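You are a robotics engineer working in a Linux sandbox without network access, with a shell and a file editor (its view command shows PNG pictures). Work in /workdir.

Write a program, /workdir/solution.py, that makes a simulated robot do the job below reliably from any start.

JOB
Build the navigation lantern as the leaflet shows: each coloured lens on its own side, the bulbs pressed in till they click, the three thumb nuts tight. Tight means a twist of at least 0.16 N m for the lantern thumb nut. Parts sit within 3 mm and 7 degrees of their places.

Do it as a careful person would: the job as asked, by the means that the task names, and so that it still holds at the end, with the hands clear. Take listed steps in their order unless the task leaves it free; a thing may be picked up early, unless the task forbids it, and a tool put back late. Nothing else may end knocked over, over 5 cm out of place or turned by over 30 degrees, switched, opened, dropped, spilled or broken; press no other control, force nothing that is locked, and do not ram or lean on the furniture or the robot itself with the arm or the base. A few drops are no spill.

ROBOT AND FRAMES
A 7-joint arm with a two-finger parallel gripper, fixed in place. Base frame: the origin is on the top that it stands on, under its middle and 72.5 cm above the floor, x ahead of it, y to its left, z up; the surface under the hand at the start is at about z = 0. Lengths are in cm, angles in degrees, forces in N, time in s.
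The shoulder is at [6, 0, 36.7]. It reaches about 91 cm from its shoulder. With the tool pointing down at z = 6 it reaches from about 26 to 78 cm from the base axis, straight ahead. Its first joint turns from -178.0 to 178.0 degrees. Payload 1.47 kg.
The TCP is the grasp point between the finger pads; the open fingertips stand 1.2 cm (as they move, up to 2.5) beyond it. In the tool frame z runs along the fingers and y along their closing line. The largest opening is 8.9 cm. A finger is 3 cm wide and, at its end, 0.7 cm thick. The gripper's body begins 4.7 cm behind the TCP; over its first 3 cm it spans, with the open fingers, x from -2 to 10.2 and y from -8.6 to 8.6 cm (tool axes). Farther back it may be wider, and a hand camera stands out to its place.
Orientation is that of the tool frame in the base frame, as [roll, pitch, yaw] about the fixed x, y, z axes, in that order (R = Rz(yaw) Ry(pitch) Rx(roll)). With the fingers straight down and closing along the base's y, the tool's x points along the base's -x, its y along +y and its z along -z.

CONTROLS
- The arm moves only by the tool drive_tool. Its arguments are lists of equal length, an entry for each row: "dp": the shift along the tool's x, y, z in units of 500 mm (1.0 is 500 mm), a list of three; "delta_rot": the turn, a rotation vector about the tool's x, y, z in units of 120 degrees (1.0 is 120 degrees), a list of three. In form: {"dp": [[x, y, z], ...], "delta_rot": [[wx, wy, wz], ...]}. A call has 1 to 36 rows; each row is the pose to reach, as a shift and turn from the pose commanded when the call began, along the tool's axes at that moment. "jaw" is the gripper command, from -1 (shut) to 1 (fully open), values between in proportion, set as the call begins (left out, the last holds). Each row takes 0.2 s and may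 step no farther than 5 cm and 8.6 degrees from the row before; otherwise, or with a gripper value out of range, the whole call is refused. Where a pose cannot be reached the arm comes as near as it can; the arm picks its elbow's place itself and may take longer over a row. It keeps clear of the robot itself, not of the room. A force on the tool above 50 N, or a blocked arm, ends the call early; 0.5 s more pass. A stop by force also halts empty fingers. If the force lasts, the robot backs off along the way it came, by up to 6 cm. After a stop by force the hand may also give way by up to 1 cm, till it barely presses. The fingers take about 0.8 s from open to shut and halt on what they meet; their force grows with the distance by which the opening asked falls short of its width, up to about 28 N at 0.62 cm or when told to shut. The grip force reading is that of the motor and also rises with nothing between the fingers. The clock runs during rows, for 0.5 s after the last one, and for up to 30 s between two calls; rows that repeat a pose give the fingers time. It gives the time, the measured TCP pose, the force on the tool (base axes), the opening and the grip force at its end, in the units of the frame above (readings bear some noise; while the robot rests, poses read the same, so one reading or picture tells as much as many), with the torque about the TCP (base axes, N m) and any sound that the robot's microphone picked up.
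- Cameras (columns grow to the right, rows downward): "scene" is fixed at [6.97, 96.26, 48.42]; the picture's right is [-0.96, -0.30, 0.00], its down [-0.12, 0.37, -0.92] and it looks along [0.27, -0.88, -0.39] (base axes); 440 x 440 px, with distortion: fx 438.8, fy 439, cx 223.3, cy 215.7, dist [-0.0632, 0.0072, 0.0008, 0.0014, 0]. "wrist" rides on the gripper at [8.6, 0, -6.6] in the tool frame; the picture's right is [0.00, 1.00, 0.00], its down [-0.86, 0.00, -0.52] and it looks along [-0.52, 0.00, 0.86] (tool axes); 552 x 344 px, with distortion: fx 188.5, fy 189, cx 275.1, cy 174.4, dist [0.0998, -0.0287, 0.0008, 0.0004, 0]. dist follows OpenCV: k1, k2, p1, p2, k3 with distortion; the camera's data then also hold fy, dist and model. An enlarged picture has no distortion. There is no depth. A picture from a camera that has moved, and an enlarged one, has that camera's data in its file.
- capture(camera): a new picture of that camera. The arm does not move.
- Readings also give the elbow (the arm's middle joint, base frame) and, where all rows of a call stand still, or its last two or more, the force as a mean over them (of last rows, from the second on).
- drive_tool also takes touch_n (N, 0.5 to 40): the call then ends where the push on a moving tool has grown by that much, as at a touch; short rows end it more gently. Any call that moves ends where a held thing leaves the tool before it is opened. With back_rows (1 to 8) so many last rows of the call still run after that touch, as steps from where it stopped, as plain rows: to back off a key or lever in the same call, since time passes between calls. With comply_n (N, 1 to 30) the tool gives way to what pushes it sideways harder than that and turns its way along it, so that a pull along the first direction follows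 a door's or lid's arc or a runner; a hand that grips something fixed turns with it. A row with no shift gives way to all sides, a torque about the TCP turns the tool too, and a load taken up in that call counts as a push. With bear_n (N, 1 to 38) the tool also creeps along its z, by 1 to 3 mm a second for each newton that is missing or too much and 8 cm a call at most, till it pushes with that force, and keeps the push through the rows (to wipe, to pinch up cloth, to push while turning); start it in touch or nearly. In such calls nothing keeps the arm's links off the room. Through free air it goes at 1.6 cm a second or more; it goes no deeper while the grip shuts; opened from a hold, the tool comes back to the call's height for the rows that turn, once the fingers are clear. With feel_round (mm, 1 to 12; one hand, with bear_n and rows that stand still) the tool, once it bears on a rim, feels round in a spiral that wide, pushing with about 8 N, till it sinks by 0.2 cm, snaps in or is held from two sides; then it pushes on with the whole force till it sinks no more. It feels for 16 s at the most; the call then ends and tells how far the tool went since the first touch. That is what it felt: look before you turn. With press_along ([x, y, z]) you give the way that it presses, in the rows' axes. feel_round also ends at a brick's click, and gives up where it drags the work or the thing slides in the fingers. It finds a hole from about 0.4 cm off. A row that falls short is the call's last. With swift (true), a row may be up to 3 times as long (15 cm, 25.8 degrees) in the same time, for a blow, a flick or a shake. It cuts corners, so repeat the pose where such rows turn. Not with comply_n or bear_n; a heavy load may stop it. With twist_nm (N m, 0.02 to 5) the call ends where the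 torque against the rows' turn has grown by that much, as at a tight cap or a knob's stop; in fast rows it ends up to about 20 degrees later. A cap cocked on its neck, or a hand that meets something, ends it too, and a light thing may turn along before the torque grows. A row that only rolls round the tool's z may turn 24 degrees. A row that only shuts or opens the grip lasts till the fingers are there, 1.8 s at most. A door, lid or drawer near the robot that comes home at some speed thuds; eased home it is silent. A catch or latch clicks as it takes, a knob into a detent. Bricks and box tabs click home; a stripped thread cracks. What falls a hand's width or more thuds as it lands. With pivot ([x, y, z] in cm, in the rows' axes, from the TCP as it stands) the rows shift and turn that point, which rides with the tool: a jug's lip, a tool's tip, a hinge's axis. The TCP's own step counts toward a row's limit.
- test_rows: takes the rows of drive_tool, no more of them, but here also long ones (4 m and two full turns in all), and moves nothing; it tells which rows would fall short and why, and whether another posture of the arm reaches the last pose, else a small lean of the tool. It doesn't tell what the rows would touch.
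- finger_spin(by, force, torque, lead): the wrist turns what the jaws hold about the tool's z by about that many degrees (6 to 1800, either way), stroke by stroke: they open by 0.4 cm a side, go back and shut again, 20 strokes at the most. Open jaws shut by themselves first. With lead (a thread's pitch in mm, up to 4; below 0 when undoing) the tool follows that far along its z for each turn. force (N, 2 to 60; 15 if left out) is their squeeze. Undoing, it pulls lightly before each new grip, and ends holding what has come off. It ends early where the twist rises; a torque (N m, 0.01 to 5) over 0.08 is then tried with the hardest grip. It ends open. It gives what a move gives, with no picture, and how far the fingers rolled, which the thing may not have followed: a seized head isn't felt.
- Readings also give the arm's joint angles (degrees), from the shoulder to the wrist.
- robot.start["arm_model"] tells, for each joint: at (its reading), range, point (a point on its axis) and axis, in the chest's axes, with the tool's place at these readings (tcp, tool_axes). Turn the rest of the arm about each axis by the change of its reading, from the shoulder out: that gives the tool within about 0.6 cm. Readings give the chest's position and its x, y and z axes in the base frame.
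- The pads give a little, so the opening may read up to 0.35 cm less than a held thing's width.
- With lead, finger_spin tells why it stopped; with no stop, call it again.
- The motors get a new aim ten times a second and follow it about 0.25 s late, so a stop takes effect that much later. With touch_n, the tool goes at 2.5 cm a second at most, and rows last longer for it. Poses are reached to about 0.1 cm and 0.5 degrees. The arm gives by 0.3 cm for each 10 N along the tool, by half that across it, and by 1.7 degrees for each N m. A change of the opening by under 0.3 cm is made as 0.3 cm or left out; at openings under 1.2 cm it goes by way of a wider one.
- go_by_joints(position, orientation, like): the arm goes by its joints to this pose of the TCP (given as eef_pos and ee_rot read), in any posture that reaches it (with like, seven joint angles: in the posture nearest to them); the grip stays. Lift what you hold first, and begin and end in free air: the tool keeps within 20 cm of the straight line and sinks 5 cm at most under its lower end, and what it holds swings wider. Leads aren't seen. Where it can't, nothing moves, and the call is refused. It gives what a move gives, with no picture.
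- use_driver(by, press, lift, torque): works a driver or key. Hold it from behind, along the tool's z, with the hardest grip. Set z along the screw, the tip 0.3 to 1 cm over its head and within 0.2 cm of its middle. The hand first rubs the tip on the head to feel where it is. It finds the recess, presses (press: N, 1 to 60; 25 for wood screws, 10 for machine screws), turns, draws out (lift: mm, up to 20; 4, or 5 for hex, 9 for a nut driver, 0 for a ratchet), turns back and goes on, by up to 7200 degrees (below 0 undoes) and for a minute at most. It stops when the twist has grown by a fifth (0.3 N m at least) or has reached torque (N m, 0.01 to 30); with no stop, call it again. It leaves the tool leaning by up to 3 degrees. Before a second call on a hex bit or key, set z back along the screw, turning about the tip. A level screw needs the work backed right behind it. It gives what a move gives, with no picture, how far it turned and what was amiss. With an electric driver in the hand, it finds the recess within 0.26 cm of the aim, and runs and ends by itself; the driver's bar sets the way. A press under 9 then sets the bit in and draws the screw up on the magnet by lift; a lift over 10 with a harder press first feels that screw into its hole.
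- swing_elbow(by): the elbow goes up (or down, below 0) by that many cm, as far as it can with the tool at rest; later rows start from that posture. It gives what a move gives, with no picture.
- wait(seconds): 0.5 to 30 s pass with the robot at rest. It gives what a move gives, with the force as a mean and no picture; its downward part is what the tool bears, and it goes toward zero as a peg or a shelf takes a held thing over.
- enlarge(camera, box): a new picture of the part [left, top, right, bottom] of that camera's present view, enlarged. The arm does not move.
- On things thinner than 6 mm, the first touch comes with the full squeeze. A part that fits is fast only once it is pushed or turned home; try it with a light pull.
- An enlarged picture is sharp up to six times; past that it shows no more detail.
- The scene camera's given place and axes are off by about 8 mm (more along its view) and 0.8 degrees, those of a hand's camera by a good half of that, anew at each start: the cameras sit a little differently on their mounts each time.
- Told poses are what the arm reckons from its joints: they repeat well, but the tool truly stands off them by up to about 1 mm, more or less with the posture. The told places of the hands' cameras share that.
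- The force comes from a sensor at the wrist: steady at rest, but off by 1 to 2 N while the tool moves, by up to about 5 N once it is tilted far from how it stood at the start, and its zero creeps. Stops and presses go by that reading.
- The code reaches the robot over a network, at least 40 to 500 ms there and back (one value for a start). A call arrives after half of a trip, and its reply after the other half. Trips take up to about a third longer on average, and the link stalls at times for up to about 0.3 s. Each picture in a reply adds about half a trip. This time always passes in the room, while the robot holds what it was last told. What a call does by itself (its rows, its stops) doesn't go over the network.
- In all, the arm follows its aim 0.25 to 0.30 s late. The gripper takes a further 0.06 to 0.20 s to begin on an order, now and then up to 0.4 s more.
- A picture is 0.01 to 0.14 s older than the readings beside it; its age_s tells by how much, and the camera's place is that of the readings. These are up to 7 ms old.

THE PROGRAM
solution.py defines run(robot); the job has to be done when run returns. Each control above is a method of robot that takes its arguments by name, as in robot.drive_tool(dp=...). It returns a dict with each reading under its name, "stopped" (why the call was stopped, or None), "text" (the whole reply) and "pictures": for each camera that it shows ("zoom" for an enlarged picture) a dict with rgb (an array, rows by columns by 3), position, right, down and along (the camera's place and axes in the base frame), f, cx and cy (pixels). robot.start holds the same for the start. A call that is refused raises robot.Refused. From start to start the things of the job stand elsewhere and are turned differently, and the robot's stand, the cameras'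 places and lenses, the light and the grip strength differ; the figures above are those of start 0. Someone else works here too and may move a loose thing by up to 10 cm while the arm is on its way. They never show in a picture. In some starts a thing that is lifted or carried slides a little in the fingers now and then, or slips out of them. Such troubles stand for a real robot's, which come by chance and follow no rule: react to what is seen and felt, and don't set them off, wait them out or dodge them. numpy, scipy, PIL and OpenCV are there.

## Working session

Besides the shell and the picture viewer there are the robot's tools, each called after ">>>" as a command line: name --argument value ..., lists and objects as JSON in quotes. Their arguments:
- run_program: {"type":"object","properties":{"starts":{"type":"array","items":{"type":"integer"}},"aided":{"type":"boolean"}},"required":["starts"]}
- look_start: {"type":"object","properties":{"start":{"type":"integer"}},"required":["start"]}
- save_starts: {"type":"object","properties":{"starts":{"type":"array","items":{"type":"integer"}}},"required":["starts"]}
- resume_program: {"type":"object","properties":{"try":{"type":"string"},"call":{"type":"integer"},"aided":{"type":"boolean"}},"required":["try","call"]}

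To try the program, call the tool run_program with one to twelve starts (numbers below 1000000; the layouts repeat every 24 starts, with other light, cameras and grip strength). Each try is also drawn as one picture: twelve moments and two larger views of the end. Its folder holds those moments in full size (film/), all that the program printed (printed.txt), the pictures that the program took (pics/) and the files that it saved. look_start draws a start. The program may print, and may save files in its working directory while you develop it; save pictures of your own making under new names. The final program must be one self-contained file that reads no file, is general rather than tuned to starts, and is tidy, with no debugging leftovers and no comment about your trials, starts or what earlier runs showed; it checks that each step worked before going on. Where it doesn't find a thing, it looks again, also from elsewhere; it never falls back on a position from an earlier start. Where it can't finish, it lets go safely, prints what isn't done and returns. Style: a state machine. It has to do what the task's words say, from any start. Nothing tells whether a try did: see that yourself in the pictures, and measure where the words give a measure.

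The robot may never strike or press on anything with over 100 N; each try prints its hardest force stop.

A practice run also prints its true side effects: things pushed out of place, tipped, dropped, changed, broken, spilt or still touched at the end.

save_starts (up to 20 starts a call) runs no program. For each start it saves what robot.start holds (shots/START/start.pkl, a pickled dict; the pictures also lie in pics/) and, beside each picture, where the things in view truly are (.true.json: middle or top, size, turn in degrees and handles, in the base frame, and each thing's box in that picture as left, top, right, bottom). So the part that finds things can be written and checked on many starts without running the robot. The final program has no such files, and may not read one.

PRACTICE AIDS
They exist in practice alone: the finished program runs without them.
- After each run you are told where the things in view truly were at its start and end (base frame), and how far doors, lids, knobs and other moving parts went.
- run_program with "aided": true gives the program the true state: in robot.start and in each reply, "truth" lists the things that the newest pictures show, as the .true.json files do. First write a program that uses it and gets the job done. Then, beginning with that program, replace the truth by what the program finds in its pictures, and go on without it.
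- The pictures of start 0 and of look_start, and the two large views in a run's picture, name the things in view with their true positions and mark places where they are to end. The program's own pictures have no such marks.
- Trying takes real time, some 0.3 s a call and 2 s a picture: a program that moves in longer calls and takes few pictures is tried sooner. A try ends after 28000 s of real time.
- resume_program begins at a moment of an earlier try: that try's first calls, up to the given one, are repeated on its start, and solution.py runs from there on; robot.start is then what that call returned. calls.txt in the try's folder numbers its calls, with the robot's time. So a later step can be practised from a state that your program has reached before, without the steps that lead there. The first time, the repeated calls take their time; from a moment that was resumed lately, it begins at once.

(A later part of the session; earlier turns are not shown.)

View /workdir/pics/scenes0.png

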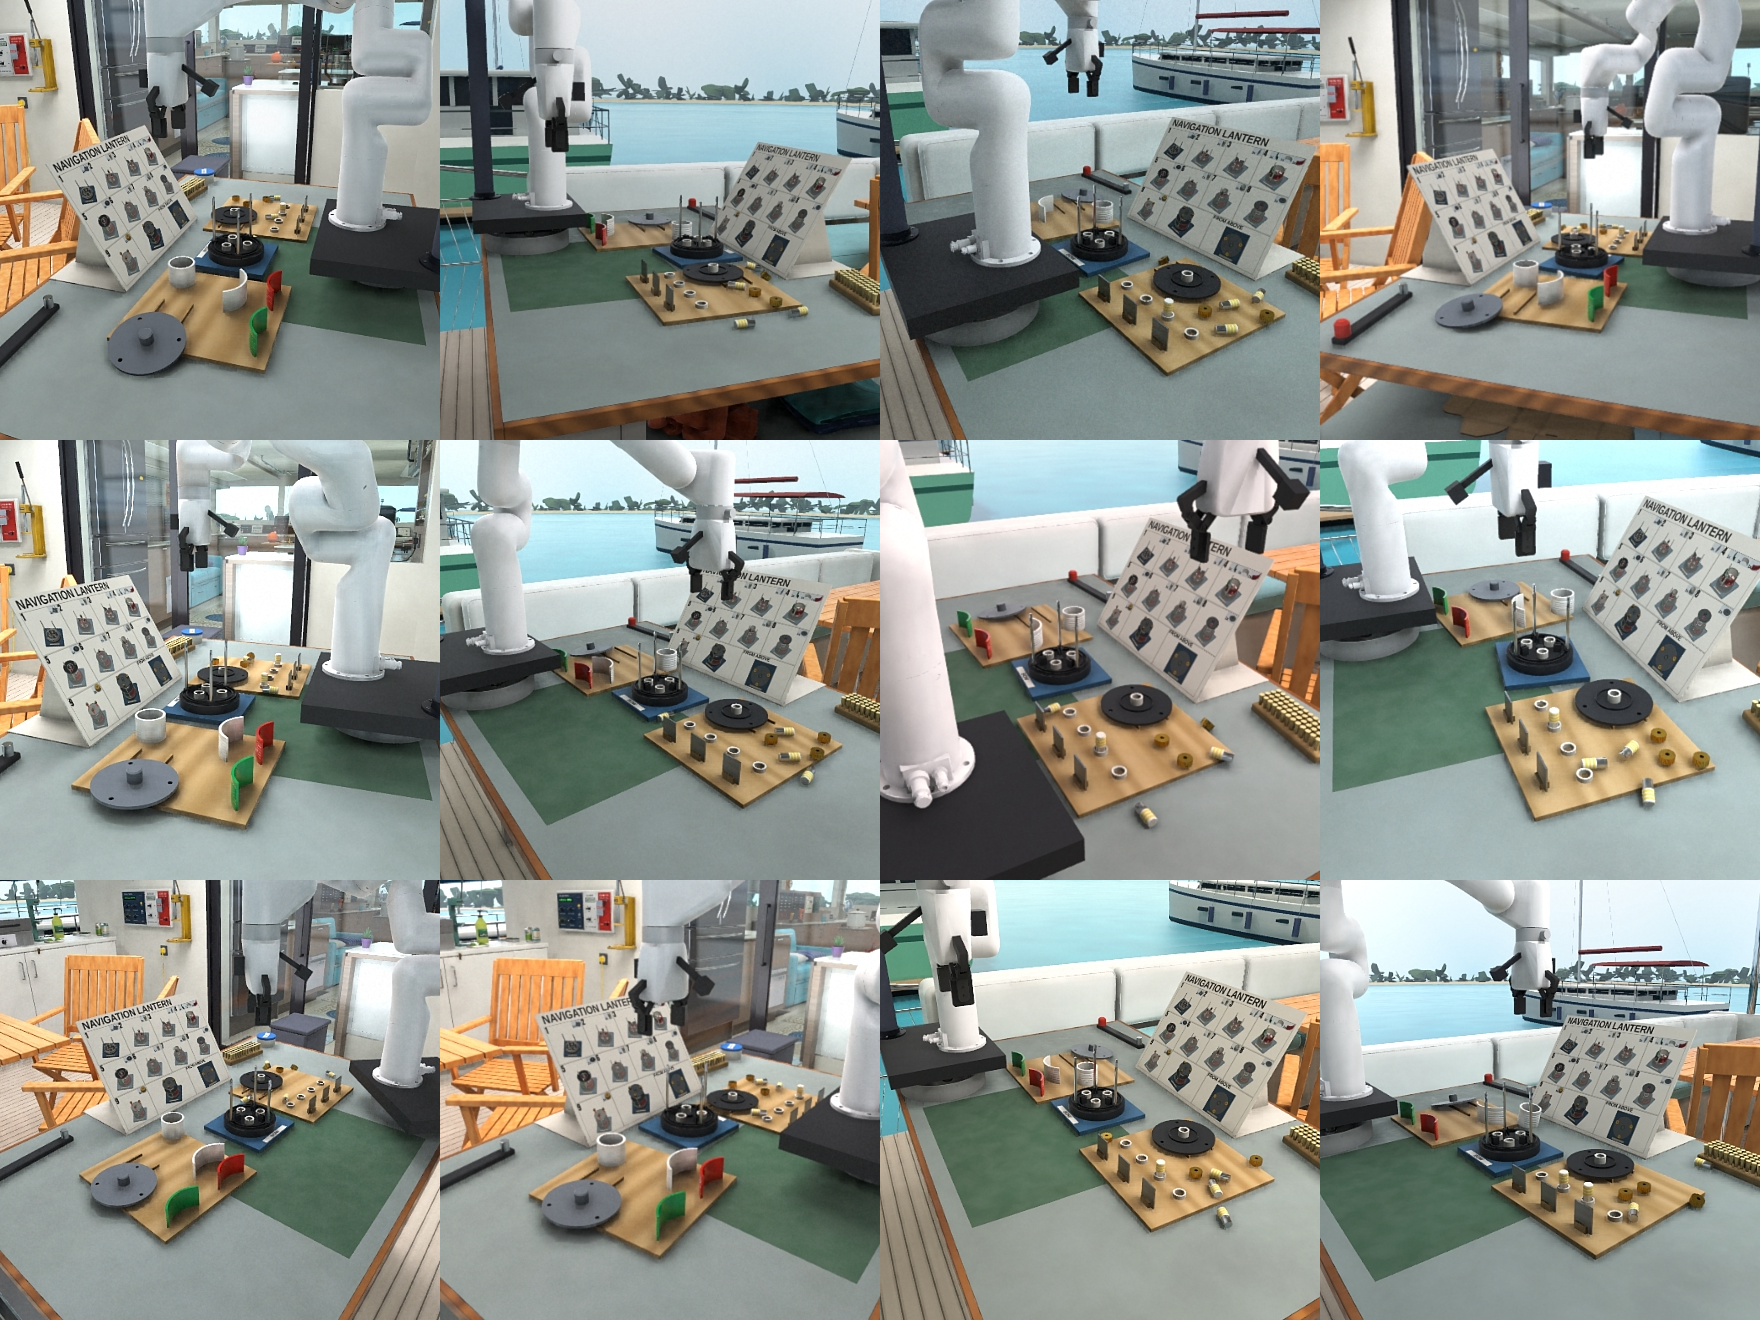

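```bash
cd /workdir; mkdir -p dev; cat > dev/mot.py <<'E'
import numpy as np, cv2, math, pickle
from scipy.spatial.transform import Rotation as Rot

def rpy(a): return Rot.from_euler('xyz', a, degrees=True).as_matrix()
def rz(a): return Rot.from_euler('z', a, degrees=True).as_matrix()
def ry(a): return Rot.from_euler('y', a, degrees=True).as_matrix()
def rx(a): return Rot.from_euler('x', a, degrees=True).as_matrix()
DOWN = np.diag([-1., 1., -1.])
class Arm:
    def __init__(s, robot):
        s.r = robot; s.last = robot.start
        s.p = np.array(robot.start['eef_pos'], float); s.R = rpy(robot.start['ee_rot'])
    def rows(s, p, R, step=4.5, turn=8.0):
        d = s.R.T @ (np.array(p, float) - s.p); w = Rot.from_matrix(s.R.T @ R).as_rotvec(degrees=True)
        n = max(1, math.ceil(np.linalg.norm(d)/step), math.ceil(np.linalg.norm(w)/turn))
        return [list(d*(i+1)/n/50) for i in range(n)], [list(w*(i+1)/n/120) for i in range(n)]
    def go(s, p, R, step=4.5, turn=8.0, **k):
        dp, dr = s.rows(p, R, step, turn)
        s.last = s.r.drive_tool(dp=dp, delta_rot=dr, **k)
        if s.last['stopped']:
            print('STOP', s.last['stopped'])
            s.p = np.array(s.last['eef_pos'], float); s.R = rpy(s.last['ee_rot'])
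        else:
            s.p = np.array(p, float); s.R = R
        return s.last
E
cat dev/mot.py > solution.py; cat >> solution.py <<'E'
def run(robot):
    a = Arm(robot)
    r = a.go([40,7,32], DOWN @ ry(-25))
    print(r['text']); print(r['pictures'].keys())
    r = robot.capture(camera='wrist'); print(r['text'])
    r = robot.enlarge(camera='wrist', box=[100,0,452,250]); print(r['text']); print({k:(v if k!='rgb' else v.shape) for k,v in r['pictures']['zoom'].items()})
    r = robot.enlarge(camera='wrist', box=[230,100,322,158]); print({k:(v if k!='rgb' else v.shape) for k,v in r['pictures']['zoom'].items()})
    r = robot.enlarge(camera='wrist', box=[230,100,322,192]); print({k:(v if k!='rgb' else v.shape) for k,v in r['pictures']['zoom'].items()})
    r = robot.enlarge(camera='scene', box=[150,170,300,320]); print({k:(v if k!='rgb' else v.shape) for k,v in r['pictures']['zoom'].items()})
    r = robot.enlarge(camera='wrist', box=[0,0,552,344]); print({k:(v if k!='rgb' else v.shape) for k,v in r['pictures']['zoom'].items()})
    print(r.get('truth'))
E
```

```text
(no output)
```

>>> run_program --starts '[0]' --aided true

```text
start 0: the program ran to its end; ended at 2 s after 7 calls; force stops 0; side effects: none; picture: runs/004_start0/film.png
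truly, at the start (base frame, cm): lantern base middle [32.4, 7.0, 7.5], turned 88.0 degrees; red port lens middle [20.5, 23.0, 3.2], turned -90.0 degrees; light screen middle [20.5, -10.5, 3.1], turned -90.0 degrees; white stern lens middle [26.6, 25.5, 3.2], turned 85.0 degrees; light screen middle [20.5, -18.5, 3.1], turned -90.0 degrees; green starboard lens middle [20.5, 36.5, 3.2], turned -90.0 degrees; light screen middle [20.5, -26.5, 3.1], turned -90.0 degrees; middle deck middle [39.3, -15.4, 2.6], turned -90.0 degrees; round anchor lens middle [40.0, 21.6, 3.2], turned 105.0 degrees; lantern top middle [37.6, 43.0, 2.6], turned 38.0 degrees; lantern bulb middle [31.8, -4.1, 0.8], turned 63.0 degrees; lantern bulb middle [28.8, -17.2, 1.7], turned -39.0 degrees; lantern bulb middle [26.5, -21.5, 2.7], turned -90.0 degrees; lantern bulb middle [31.5, -35.5, 0.8], turned 12.0 degrees; lantern thumb nut middle [38.0, -24.9, 1.7], turned 97.0 degrees; lantern thumb nut middle [33.3, -31.0, 1.7], turned -25.0 degrees
truly, at the end (base frame, cm): lantern base middle [32.4, 7.0, 7.5], turned 88.0 degrees; red port lens middle [20.5, 23.0, 3.2], turned -90.0 degrees; light screen middle [20.5, -10.5, 3.1], turned -90.0 degrees; white stern lens middle [26.6, 25.5, 3.2], turned 85.0 degrees; light screen middle [20.5, -18.5, 3.1], turned -90.0 degrees; green starboard lens middle [20.5, 36.5, 3.2], turned -90.0 degrees; light screen middle [20.5, -26.5, 3.1], turned -90.0 degrees; middle deck middle [39.3, -15.4, 2.6], turned -90.0 degrees; round anchor lens middle [40.0, 21.6, 3.2], turned 105.0 degrees; lantern top middle [37.6, 43.0, 2.6], turned 38.0 degrees; lantern bulb middle [28.8, -17.2, 1.7], turned -39.0 degrees; lantern bulb middle [26.5, -21.5, 2.7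], turned -90.0 degrees; lantern bulb middle [31.5, -35.5, 0.8], turned 12.0 degrees; lantern thumb nut middle [38.0, -24.9, 1.7], turned 97.0 degrees; lantern thumb nut middle [33.3, -31.0, 1.7], turned -25.0 degrees; lantern thumb nut middle [42.7, -29.1, 1.7], turned 151.0 degrees
2722, -0.88  , -0.3892]), 'f': 1280.6, 'cx': 215.0, 'cy': 133.8, 'age_s': 0.081, 'rgb': (440, 440, 3)}
{'position': array([29.31,  6.98, 34.32]), 'right': array([-4.0e-04,  1.0e+00, -2.3e-03]), 'down': array([0.5548, 0.0021, 0.832 ]), 'along': array([ 0.832 , -0.0009, -0.5548]), 'f': 199.9, 'cx': 275.4, 'cy': 175.0, 'age_s': 0.041, 'rgb': (347, 552, 3)}
[{'name': 'lantern base', 'centre': [32.4, 7.0, 7.5], 'size': [16.0, 17.0, 15.0], 'yaw': 88.0, 'tilt': 0, 'foot_top_z': [0.0, 15.0]}, {'name': 'red port lens', 'centre': [20.5, 23.0, 3.2], 'size': [8.2, 2.1, 4.5], 'yaw': -90.0, 'tilt': 0, 'foot_top_z': [0.9, 5.4]}, {'name': 'light screen', 'centre': [20.5, -10.5, 3.1], 'size': [3.7, 0.3, 4.3], 'yaw': -90.0, 'tilt': 0, 'foot_top_z': [0.9, 5.2]}, {'name': 'white stern lens', 'centre': [26.6, 25.5, 3.2], 'size': [9.6, 2.9, 4.5], 'yaw': 85.0, 'tilt': 0, 'foot_top_z': [0.9, 5.4]}, {'name': 'light screen', 'centre': [20.5, -18.5, 3.1], 'size': [3.7, 0.3, 4.3], 'yaw': -90.0, 'tilt': 0, 'foot_top_z': [0.9, 5.2]}, {'name': 'green starboard lens', 'centre': [20.5, 36.5, 3.2], 'size': [8.2, 2.1, 4.5], 'yaw': -90.0, 'tilt': 0, 'foot_top_z': [0.9, 5.4]}, {'name': 'light screen', 'centre': [20.5, -26.5, 3.1], 'size': [3.7, 0.3, 4.3], 'yaw': -90.0, 'tilt': 0, 'foot_top_z': [0.9, 5.2]}, {'name': 'middle deck', 'centre': [39.3, -15.4, 2.6], 'size': [13.2, 13.0, 1.9], 'yaw': -90.0, 'tilt': 0, 'foot_top_z': [1.6, 3.5]}, {'name': 'round anchor lens', 'centre': [40.0, 21.6, 3.2], 'size': [5.6, 5.6, 4.5], 'yaw': 105.0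, 'tilt': 0, 'foot_top_z': [0.9, 5.4]}, {'name': 'lantern top', 'centre': [37.6, 43.0, 2.6], 'size': [13.2, 13.0, 2.5], 'yaw': 38.0, 'tilt': 12, 'foot_top_z': [-0.5, 5.8]}, {'name': 'lantern bulb', 'centre': [28.8, -17.2, 1.7], 'size': [1.6, 1.6, 3.6], 'yaw': -39.0, 'tilt': 90, 'foot_top_z': [0.9, 2.5]}, {'name': 'lantern bulb', 'centre': [26.5, -21.5, 2.7], 'size': [1.6, 1.6, 3.6], 'yaw': -90.0, 'tilt': 0, 'foot_top_z': [0.9, 4.5]}, {'name': 'lantern bulb', 'centre': [31.5, -35.5, 0.8], 'size': [1.6, 1.6, 3.6], 'yaw': 12.0, 'tilt': 90, 'foot_top_z': [0.0, 1.6]}, {'name': 'lantern thumb nut', 'centre': [38.0, -24.9, 1.7], 'size': [2.4, 2.4, 1.5], 'yaw': 97.0, 'tilt': 0, 'foot_top_z': [0.9, 2.4]}, {'name': 'lantern thumb nut', 'centre': [33.3, -31.0, 1.7], 'size': [2.4, 2.4, 1.5], 'yaw': -25.0, 'tilt': 0, 'foot_top_z': [0.9, 2.4]}, {'name': 'lantern thumb nut', 'centre': [42.7, -29.1, 1.7], 'size': [2.4, 2.4, 1.5], 'yaw': 151.0, 'tilt': 0, 'foot_top_z': [0.9, 2.4]}]
```

```bash
cd /workdir; ls -R runs/004_start0; head -c 4500 runs/004_start0/printed.txt; cat runs/004_start0/calls.txt
```

```text
runs/004_start0:
calls.txt
film
film.png
pics
printed.txt
solution.py

runs/004_start0/film:
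00_0s.png
01_0s.png
02_0s.png
03_0s.png
04_0s.png
05_0s.png
06_2s.png
07_2s.png
08_2s.png
09_2s.png
10_2s.png
11_2s.png

runs/004_start0/pics:
000_scene.json
000_scene.png
000_wrist.json
000_wrist.png
002_wrist.json
002_wrist.png
003_zoom.json
003_zoom.png
004_zoom.json
004_zoom.png
005_zoom.json
005_zoom.png
006_zoom.json
006_zoom.png
007_zoom.json
007_zoom.png
clock: 1.4
eef_pos: [39.98, 7.04, 31.98]
ee_rot: [180.0, 25.3, -180.0]
ft_force: [0.2, -0.1, -0.5]
wrist_torque: [0.02, -0.01, 0.0]
opening: 8.89
gripper_force: 0.1
joint angles: [62.5, -57.3, -42.6, 158.2, -58.0, 58.4, -123.8]
elbow: [-1.29, -21.61, 55.81]
joints allow a turn about the tool's z of: [360.0, -60.0]
chest position: [-0.03, 0.02, 36.69]
chest axes: [[1.0, 0.0, 0.0], [0.0, 1.0, 0.0], [0.0, 0.0, 1.0]]
dict_keys([])
taken
1.45 times; it has an f, cx and cy of its own
{'position': array([29.27,  6.96, 34.32]), 'right': array([-7.0e-04,  1.0e+00, -2.3e-03]), 'down': array([0.5536, 0.0023, 0.8328]), 'along': array([ 8.328e-01, -7.000e-04, -5.536e-01]), 'f': 273.7, 'cx': 274.9, 'cy': 238.7, 'age_s': 0.034, 'rgb': (347, 552, 3)}
{'position': array([29.28,  6.96, 34.32]), 'right': array([-7.0e-04,  1.0e+00, -2.3e-03]), 'down': array([0.5541, 0.0023, 0.8324]), 'along': array([ 8.324e-01, -8.000e-04, -5.541e-01]), 'f': 1138.7, 'cx': 270.6, 'cy': 443.4, 'age_s': 0.024, 'rgb': (347, 552, 3)}
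{'position': array([29.28,  6.96, 34.33]), 'right': array([-7.0e-04,  1.0e+00, -2.3e-03]), 'down': array([0.5544, 0.0023, 0.8322]), 'along': array([ 8.322e-01, -7.000e-04, -5.545e-01]), 'f': 720.5, 'cx': 272.5, 'cy': 279.6, 'age_s': 0.037, 'rgb': (347, 552, 3)}
{'position': array([ 6.97, 96.26, 48.42]), 'right': array([-0.9554, -0.2955,  0.    ]), 'down': array([-0.115 ,  0.3718, -0.9212]), 'along': array([ 0.2722, -0.88  , -0.3892]), 'f': 1280.6, 'cx': 215.0, 'cy': 133.8, 'age_s': 0.081, 'rgb': (440, 440, 3)}
{'position': array([29.31,  6.98, 34.32]), 'right': array([-4.0e-04,  1.0e+00, -2.3e-03]), 'down': array([0.5548, 0.0021, 0.832 ]), 'along': array([ 0.832 , -0.0009, -0.5548]), 'f': 199.9, 'cx': 275.4, 'cy': 175.0, 'age_s': 0.041, 'rgb': (347, 552, 3)}
[{'name': 'lantern base', 'centre': [32.4, 7.0, 7.5], 'size': [16.0, 17.0, 15.0], 'yaw': 88.0, 'tilt': 0, 'foot_top_z': [0.0, 15.0]}, {'name': 'red port lens', 'centre': [20.5, 23.0, 3.2], 'size': [8.2, 2.1, 4.5], 'yaw': -90.0, 'tilt': 0, 'foot_top_z': [0.9, 5.4]}, {'name': 'light screen', 'centre': [20.5, -10.5, 3.1], 'size': [3.7, 0.3, 4.3], 'yaw': -90.0, 'tilt': 0, 'foot_top_z': [0.9, 5.2]}, {'name': 'white stern lens', 'centre': [26.6, 25.5, 3.2], 'size': [9.6, 2.9, 4.5], 'yaw': 85.0, 'tilt': 0, 'foot_top_z': [0.9, 5.4]}, {'name': 'light screen', 'centre': [20.5, -18.5, 3.1], 'size': [3.7, 0.3, 4.3], 'yaw': -90.0, 'tilt': 0, 'foot_top_z': [0.9, 5.2]}, {'name': 'green starboard lens', 'centre': [20.5, 36.5, 3.2], 'size': [8.2, 2.1, 4.5], 'yaw': -90.0, 'tilt': 0, 'foot_top_z': [0.9, 5.4]}, {'name': 'light screen', 'centre': [20.5, -26.5, 3.1], 'size': [3.7, 0.3, 4.3], 'yaw': -90.0, 'tilt': 0, 'foot_top_z': [0.9, 5.2]}, {'name': 'middle deck', 'centre': [39.3, -15.4, 2.6], 'size': [13.2, 13.0, 1.9], 'yaw': -90.0, 'tilt':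 0, 'foot_top_z': [1.6, 3.5]}, {'name': 'round anchor lens', 'centre': [40.0, 21.6, 3.2], 'size': [5.6, 5.6, 4.5], 'yaw': 105.0, 'tilt': 0, 'foot_top_z': [0.9, 5.4]}, {'name': 'lantern top', 'centre': [37.6, 43.0, 2.6], 'size': [13.2, 13.0, 2.5], 'yaw': 38.0, 'tilt': 12, 'foot_top_z': [-0.5, 5.8]}, {'name': 'lantern bulb', 'centre': [28.8, -17.2, 1.7], 'size': [1.6, 1.6, 3.6], 'yaw': -39.0, 'tilt': 90, 'foot_top_z': [0.9, 2.5]}, {'name': 'lantern bulb', 'centre': [26.5, -21.5, 2.7], 'size': [1.6, 1.6, 3.6], 'yaw': -90.0, 'tilt': 0, 'foot_top_z': [0.9, 4.5]}, {'name': 'lantern bulb', 'centre': [31.5, -35.5, 0.8], 'size': [1.6, 1.6, 3.6], 'yaw': 12.0, 'tilt': 90, 'foot_top_z': [0.0, 1.6]}, {'name': 'lantern thumb nut', 'centre': [38.0, -24.9, 1.7], 'size': [2.4, 2.4, 1.5], 'yaw': 97.0, 'tilt': 0, 'foot_top_z': [0.9, 2.4]}, {'name': 'lantern thumb nut', 'centre': [33.3, -31.0, 1.7], 'size': [2.4, 2.4, 1.5], 'yaw': -25.0, 'tilt': 0, 'foot_top_z': [0.9, 2.4]}, {'name': 'lantern thumb nut', 'centre': [42.7, -29.1, 1.7], 'size': [2.4, 2.4, 1.5], 'yaw': 151.0, 'tilt': 0, 'foot_top_z': [0.9, 2.4]}]
1 1.4 s drive_tool
2 1.5 s capture
3 1.5 s enlarge
4 1.6 s enlarge
5 1.7 s enlarge
6 1.8 s enlarge
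7 1.9 s enlarge
```

View /workdir/runs/004_start0/pics/002_wrist.png

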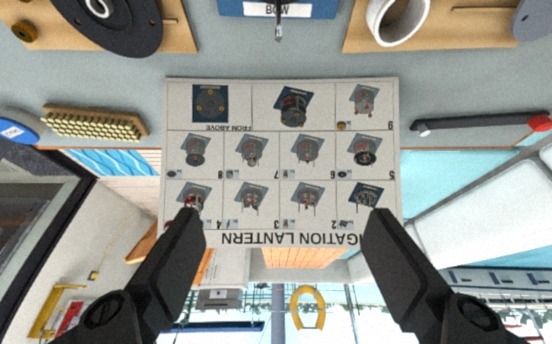

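View /workdir/runs/004_start0/pics/004_zoom.png

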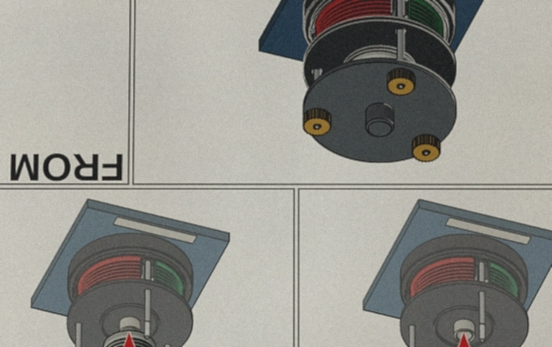

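View /workdir/runs/004_start0/pics/006_zoom.png

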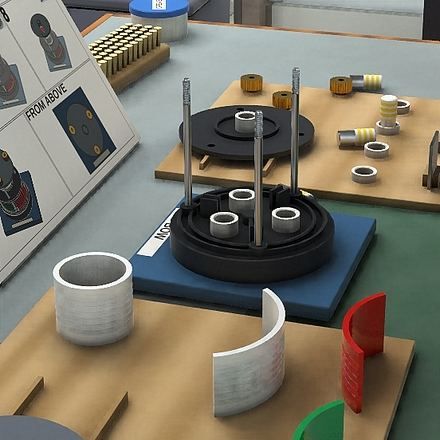

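```bash
cd /workdir; cat dev/mot.py > solution.py; cat >> solution.py <<'E'
def mosaic(robot, name, box, nx, ny, out_f):
    # rectified mosaic of enlarged pictures
    l,t,r,b = box
    W=int((r-l)*out_f/188.5); H=int((b-t)*out_f/188.5)
    out=np.zeros((H,W,3),np.uint8)
    cx=(275-l)*out_f/188.5; cy=(174-t)*out_f/188.5
    for j in range(ny):
        for i in range(nx):
            bx=[l+(r-l)*i/nx-3, t+(b-t)*j/ny-3, l+(r-l)*(i+1)/nx+3, t+(b-t)*(j+1)/ny+3]
            z=robot.enlarge(camera='wrist', box=[int(v) for v in bx])['pictures']['zoom']
            k=out_f/z['f']
            M=np.array([[k,0,cx-k*z['cx']],[0,k,cy-k*z['cy']]])
            im=cv2.warpAffine(z['rgb'],M,(W,H),flags=cv2.INTER_CUBIC)
            m=cv2.warpAffine(np.ones(z['rgb'].shape[:2],np.uint8),M,(W,H),flags=cv2.INTER_NEAREST)
            m=cv2.erode(m,np.ones((5,5),np.uint8))>0
            out[m]=im[m]
    cv2.imwrite(name, out[::-1,::-1,::-1])
def run(robot):
    a = Arm(robot)
    r = a.go([42,7,32], DOWN @ ry(-42))
    robot.capture(camera='wrist')
    mosaic(robot,'leaf.png',[140,0,410,200],3,4,1150)
E
```

```text
(no output)
```

>>> run_program --starts '[0]'

```text
start 0: the program crashed; ended at 2 s after 3 calls; force stops 0; side effects: none; picture: runs/005_start0/film.png
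truly, at the start (base frame, cm): lantern base middle [32.4, 7.0, 7.5], turned 88.0 degrees; red port lens middle [20.5, 23.0, 3.2], turned -90.0 degrees; light screen middle [20.5, -10.5, 3.1], turned -90.0 degrees; white stern lens middle [26.6, 25.5, 3.2], turned 85.0 degrees; light screen middle [20.5, -18.5, 3.1], turned -90.0 degrees; green starboard lens middle [20.5, 36.5, 3.2], turned -90.0 degrees; light screen middle [20.5, -26.5, 3.1], turned -90.0 degrees; middle deck middle [39.3, -15.4, 2.6], turned -90.0 degrees; round anchor lens middle [40.0, 21.6, 3.2], turned 105.0 degrees; lantern top middle [37.6, 43.0, 2.6], turned 38.0 degrees; lantern bulb middle [31.8, -4.1, 0.8], turned 63.0 degrees; lantern bulb middle [28.8, -17.2, 1.7], turned -39.0 degrees; lantern bulb middle [26.5, -21.5, 2.7], turned -90.0 degrees; lantern bulb middle [31.5, -35.5, 0.8], turned 12.0 degrees; lantern thumb nut middle [38.0, -24.9, 1.7], turned 97.0 degrees; lantern thumb nut middle [33.3, -31.0, 1.7], turned -25.0 degrees
truly, at the end (base frame, cm): lantern base middle [32.4, 7.0, 7.5], turned 88.0 degrees; red port lens middle [20.5, 23.0, 3.2], turned -90.0 degrees; light screen middle [20.5, -10.5, 3.1], turned -90.0 degrees; white stern lens middle [26.6, 25.5, 3.2], turned 85.0 degrees; light screen middle [20.5, -18.5, 3.1], turned -90.0 degrees; green starboard lens middle [20.5, 36.5, 3.2], turned -90.0 degrees; light screen middle [20.5, -26.5, 3.1], turned -90.0 degrees; middle deck middle [39.3, -15.4, 2.6], turned -90.0 degrees; round anchor lens middle [40.0, 21.6, 3.2], turned 105.0 degrees; lantern top middle [37.6, 43.0, 2.6], turned 38.0 degrees; lantern bulb middle [28.8, -17.2, 1.7], turned -39.0 degrees; lantern bulb middle [26.5, -21.5, 2.7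], turned -90.0 degrees; lantern bulb middle [31.5, -35.5, 0.8], turned 12.0 degrees; lantern thumb nut middle [38.0, -24.9, 1.7], turned 97.0 degrees; lantern thumb nut middle [33.3, -31.0, 1.7], turned -25.0 degrees; lantern thumb nut middle [42.7, -29.1, 1.7], turned 151.0 degrees
Traceback (most recent call last):
  File "solution.py", line 47, in run
    mosaic(robot,'leaf.png',[140,0,410,200],3,4,1150)
    ~~~~~~^^^^^^^^^^^^^^^^^^^^^^^^^^^^^^^^^^^^^^^^^^^
  File "solution.py", line 35, in mosaic
    z=robot.enlarge(camera='wrist', box=[int(v) for v in bx])['pictures']['zoom']
      ~~~~~~~~~~~~~^^^^^^^^^^^^^^^^^^^^^^^^^^^^^^^^^^^^^^^^^^
Refused: -3 is not a number from 0 to 344
```

```bash
cd /workdir; sed -i "s/\[140,0,410,200\]/[140,4,410,204]/" solution.py
```

```text
(no output)
```

>>> run_program --starts '[0]' --aided true

```text
start 0: the program ran to its end; ended at 3 s after 14 calls; force stops 0; side effects: none; picture: runs/006_start0/film.png
truly, at the start (base frame, cm): lantern base middle [32.4, 7.0, 7.5], turned 88.0 degrees; red port lens middle [20.5, 23.0, 3.2], turned -90.0 degrees; light screen middle [20.5, -10.5, 3.1], turned -90.0 degrees; white stern lens middle [26.6, 25.5, 3.2], turned 85.0 degrees; light screen middle [20.5, -18.5, 3.1], turned -90.0 degrees; green starboard lens middle [20.5, 36.5, 3.2], turned -90.0 degrees; light screen middle [20.5, -26.5, 3.1], turned -90.0 degrees; middle deck middle [39.3, -15.4, 2.6], turned -90.0 degrees; round anchor lens middle [40.0, 21.6, 3.2], turned 105.0 degrees; lantern top middle [37.6, 43.0, 2.6], turned 38.0 degrees; lantern bulb middle [31.8, -4.1, 0.8], turned 63.0 degrees; lantern bulb middle [28.8, -17.2, 1.7], turned -39.0 degrees; lantern bulb middle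 [26.5, -21.5, 2.7], turned -90.0 degrees; lantern bulb middle [31.5, -35.5, 0.8], turned 12.0 degrees; lantern thumb nut middle [38.0, -24.9, 1.7], turned 97.0 degrees; lantern thumb nut middle [33.3, -31.0, 1.7], turned -25.0 degrees
truly, at the end (base frame, cm): lantern base middle [32.4, 7.0, 7.5], turned 88.0 degrees; red port lens middle [20.5, 23.0, 3.2], turned -90.0 degrees; light screen middle [20.5, -10.5, 3.1], turned -90.0 degrees; white stern lens middle [26.6, 25.5, 3.2], turned 85.0 degrees; light screen middle [20.5, -18.5, 3.1], turned -90.0 degrees; green starboard lens middle [20.5, 36.5, 3.2], turned -90.0 degrees; light screen middle [20.5, -26.5, 3.1], turned -90.0 degrees; middle deck middle [39.3, -15.4, 2.6], turned -90.0 degrees; round anchor lens middle [40.0, 21.6, 3.2], turned 105.0 degrees; lantern top middle [37.6, 43.0, 2.6], turned 38.0 degrees; lantern bulb middle [28.8, -17.2, 1.7], turned -39.0 degrees; lantern bulb middle [26.5, -21.5, 2.7], turned -90.0 degrees; lantern bulb middle [31.5, -35.5, 0.8], turned 12.0 degrees; lantern thumb nut middle [38.0, -24.9, 1.7], turned 97.0 degrees; lantern thumb nut middle [33.3, -31.0, 1.7], turned -25.0 degrees; lantern thumb nut middle [42.7, -29.1, 1.7], turned 151.0 degrees
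```

```bash
cd /workdir; ls runs/006_start0 . ; find . -name leaf.png
```

```text
.:
dev
pics
runs
shots
solution.py
start0
tl.py

runs/006_start0:
calls.txt
film
film.png
leaf.png
pics
printed.txt
solution.py
./runs/006_start0/leaf.png
```

View /workdir/runs/006_start0/leaf.png

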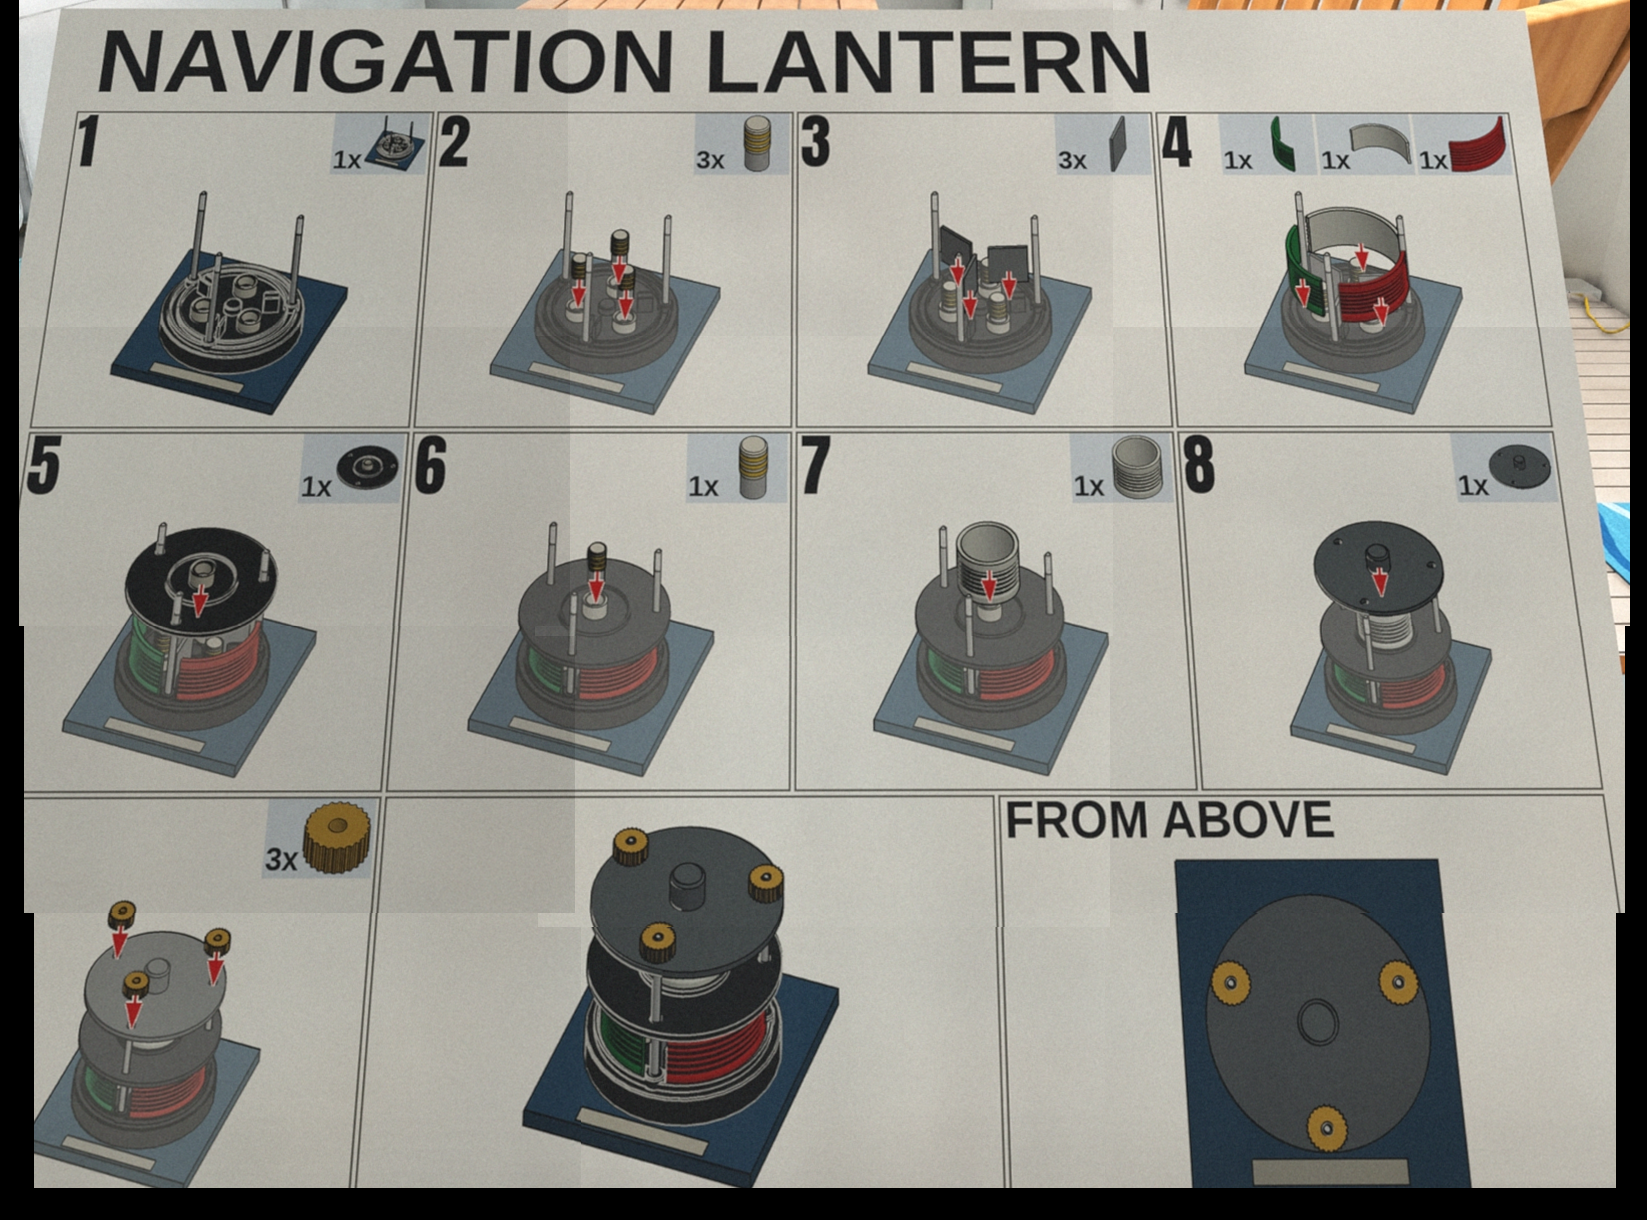

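```bash
cd /workdir; cat >> dev/mot.py <<'E'
CAM_P = np.array([8.6,0,-6.6]); CAM_TILT=31.2
def campose(target, dist, az, el):
    """tool pose with the camera looking at target; az: heading of the look, el: 90 straight down"""
    R = rz(az) @ DOWN @ ry(CAM_TILT-(90-el))
    along = R @ np.array([-math.sin(math.radians(CAM_TILT)),0,math.cos(math.radians(CAM_TILT))])
    c = np.array(target,float)-dist*along
    return c - R@CAM_P, R
def mosaic(robot, name, box, nx, ny, out_f):
    l,t,r,b = box
    W=int((r-l)*out_f/188.5); H=int((b-t)*out_f/188.5)
    out=np.zeros((H,W,3),np.uint8)
    cx=(275-l)*out_f/188.5; cy=(174-t)*out_f/188.5
    for j in range(ny):
        for i in range(nx):
            bx=[l+(r-l)*i/nx-3, t+(b-t)*j/ny-3, l+(r-l)*(i+1)/nx+3, t+(b-t)*(j+1)/ny+3]
            z=robot.enlarge(camera='wrist', box=[int(v) for v in bx])['pictures']['zoom']
            k=out_f/z['f']
            M=np.array([[k,0,cx-k*z['cx']],[0,k,cy-k*z['cy']]])
            im=cv2.warpAffine(z['rgb'],M,(W,H),flags=cv2.INTER_CUBIC)
            m=cv2.warpAffine(np.ones(z['rgb'].shape[:2],np.uint8),M,(W,H),flags=cv2.INTER_NEAREST)
            m=cv2.erode(m,np.ones((5,5),np.uint8))>0
            out[m]=im[m]
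    cv2.imwrite(name+'.png', out[:,:,::-1])
    d={k:v for k,v in z.items() if k!='rgb'}; d.update(f=out_f,cx=cx,cy=cy)
    pickle.dump(d,open(name+'.pkl','wb'))
E
cat dev/mot.py > solution.py; cat >> solution.py <<'E'
def shot(a,robot,name,t,dist,az,el,half,nx=2,ny=3):
    p,R=campose(t,dist,az,el); print(name,p)
    a.go(p,R); robot.wait(seconds=0.5)
    hx=int(half/dist*188.5)
    mosaic(robot,name,[275-hx,174-hx,275+hx,174+hx],nx,ny,1100)
def run(robot):
    a = Arm(robot)
    shot(a,robot,'base_top',[32.4,7,3],27,0,90,10)
    shot(a,robot,'base_obl',[32.4,7,6],27,0,55,10)
    shot(a,robot,'parts_top',[31,-19,2],27,0,90,16,3,4)
    shot(a,robot,'lens_top',[31,31,2],30,0,90,19,3,4)
E
```

```text
(no output)
```

>>> run_program --starts '[0]' --aided true

```text
start 0: the program ran to its end; ended at 16 s after 44 calls; force stops 0; side effects: none; picture: runs/007_start0/film.png
truly, at the start (base frame, cm): lantern base middle [32.4, 7.0, 7.5], turned 88.0 degrees; red port lens middle [20.5, 23.0, 3.2], turned -90.0 degrees; light screen middle [20.5, -10.5, 3.1], turned -90.0 degrees; white stern lens middle [26.6, 25.5, 3.2], turned 85.0 degrees; light screen middle [20.5, -18.5, 3.1], turned -90.0 degrees; green starboard lens middle [20.5, 36.5, 3.2], turned -90.0 degrees; light screen middle [20.5, -26.5, 3.1], turned -90.0 degrees; middle deck middle [39.3, -15.4, 2.6], turned -90.0 degrees; round anchor lens middle [40.0, 21.6, 3.2], turned 105.0 degrees; lantern top middle [37.6, 43.0, 2.6], turned 38.0 degrees; lantern bulb middle [31.8, -4.1, 0.8], turned 63.0 degrees; lantern bulb middle [28.8, -17.2, 1.7], turned -39.0 degrees; lantern bulb middle [26.5, -21.5, 2.7], turned -90.0 degrees; lantern bulb middle [31.5, -35.5, 0.8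], turned 12.0 degrees; lantern thumb nut middle [38.0, -24.9, 1.7], turned 97.0 degrees; lantern thumb nut middle [33.3, -31.0, 1.7], turned -25.0 degrees
truly, at the end (base frame, cm): lantern base middle [32.4, 7.0, 7.5], turned 88.0 degrees; red port lens middle [20.5, 23.0, 3.2], turned -90.0 degrees; light screen middle [20.5, -10.5, 3.1], turned -90.0 degrees; white stern lens middle [26.6, 25.5, 3.2], turned 85.0 degrees; light screen middle [20.5, -18.5, 3.1], turned -90.0 degrees; green starboard lens middle [20.5, 36.5, 3.2], turned -90.0 degrees; light screen middle [20.5, -26.5, 3.1], turned -90.0 degrees; middle deck middle [39.3, -15.4, 2.6], turned -90.0 degrees; round anchor lens middle [40.0, 21.6, 3.2], turned 105.0 degrees; lantern top middle [37.6, 43.0, 2.6], turned 38.0 degrees; lantern bulb middle [31.8, -4.1, 0.8], turned 63.0 degrees; lantern bulb middle [28.8, -17.2, 1.7], turned -39.0 degrees; lantern bulb middle [26.5, -21.5, 2.7], turned -90.0 degrees; lantern bulb middle [31.5, -35.5, 0.8], turned 12.0 degrees; lantern thumb nut middle [38.0, -24.9, 1.7], turned 97.0 degrees; lantern thumb nut middle [33.3, -31.0, 1.7], turned -25.0 degrees
base_top [36.33715438  7.         19.8995636 ]
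base_obl [25.93193659  7.         22.10157105]
parts_top [ 34.93715438 -19.          18.8995636 ]
lens_top [34.93715438 31.         21.8995636 ]
```

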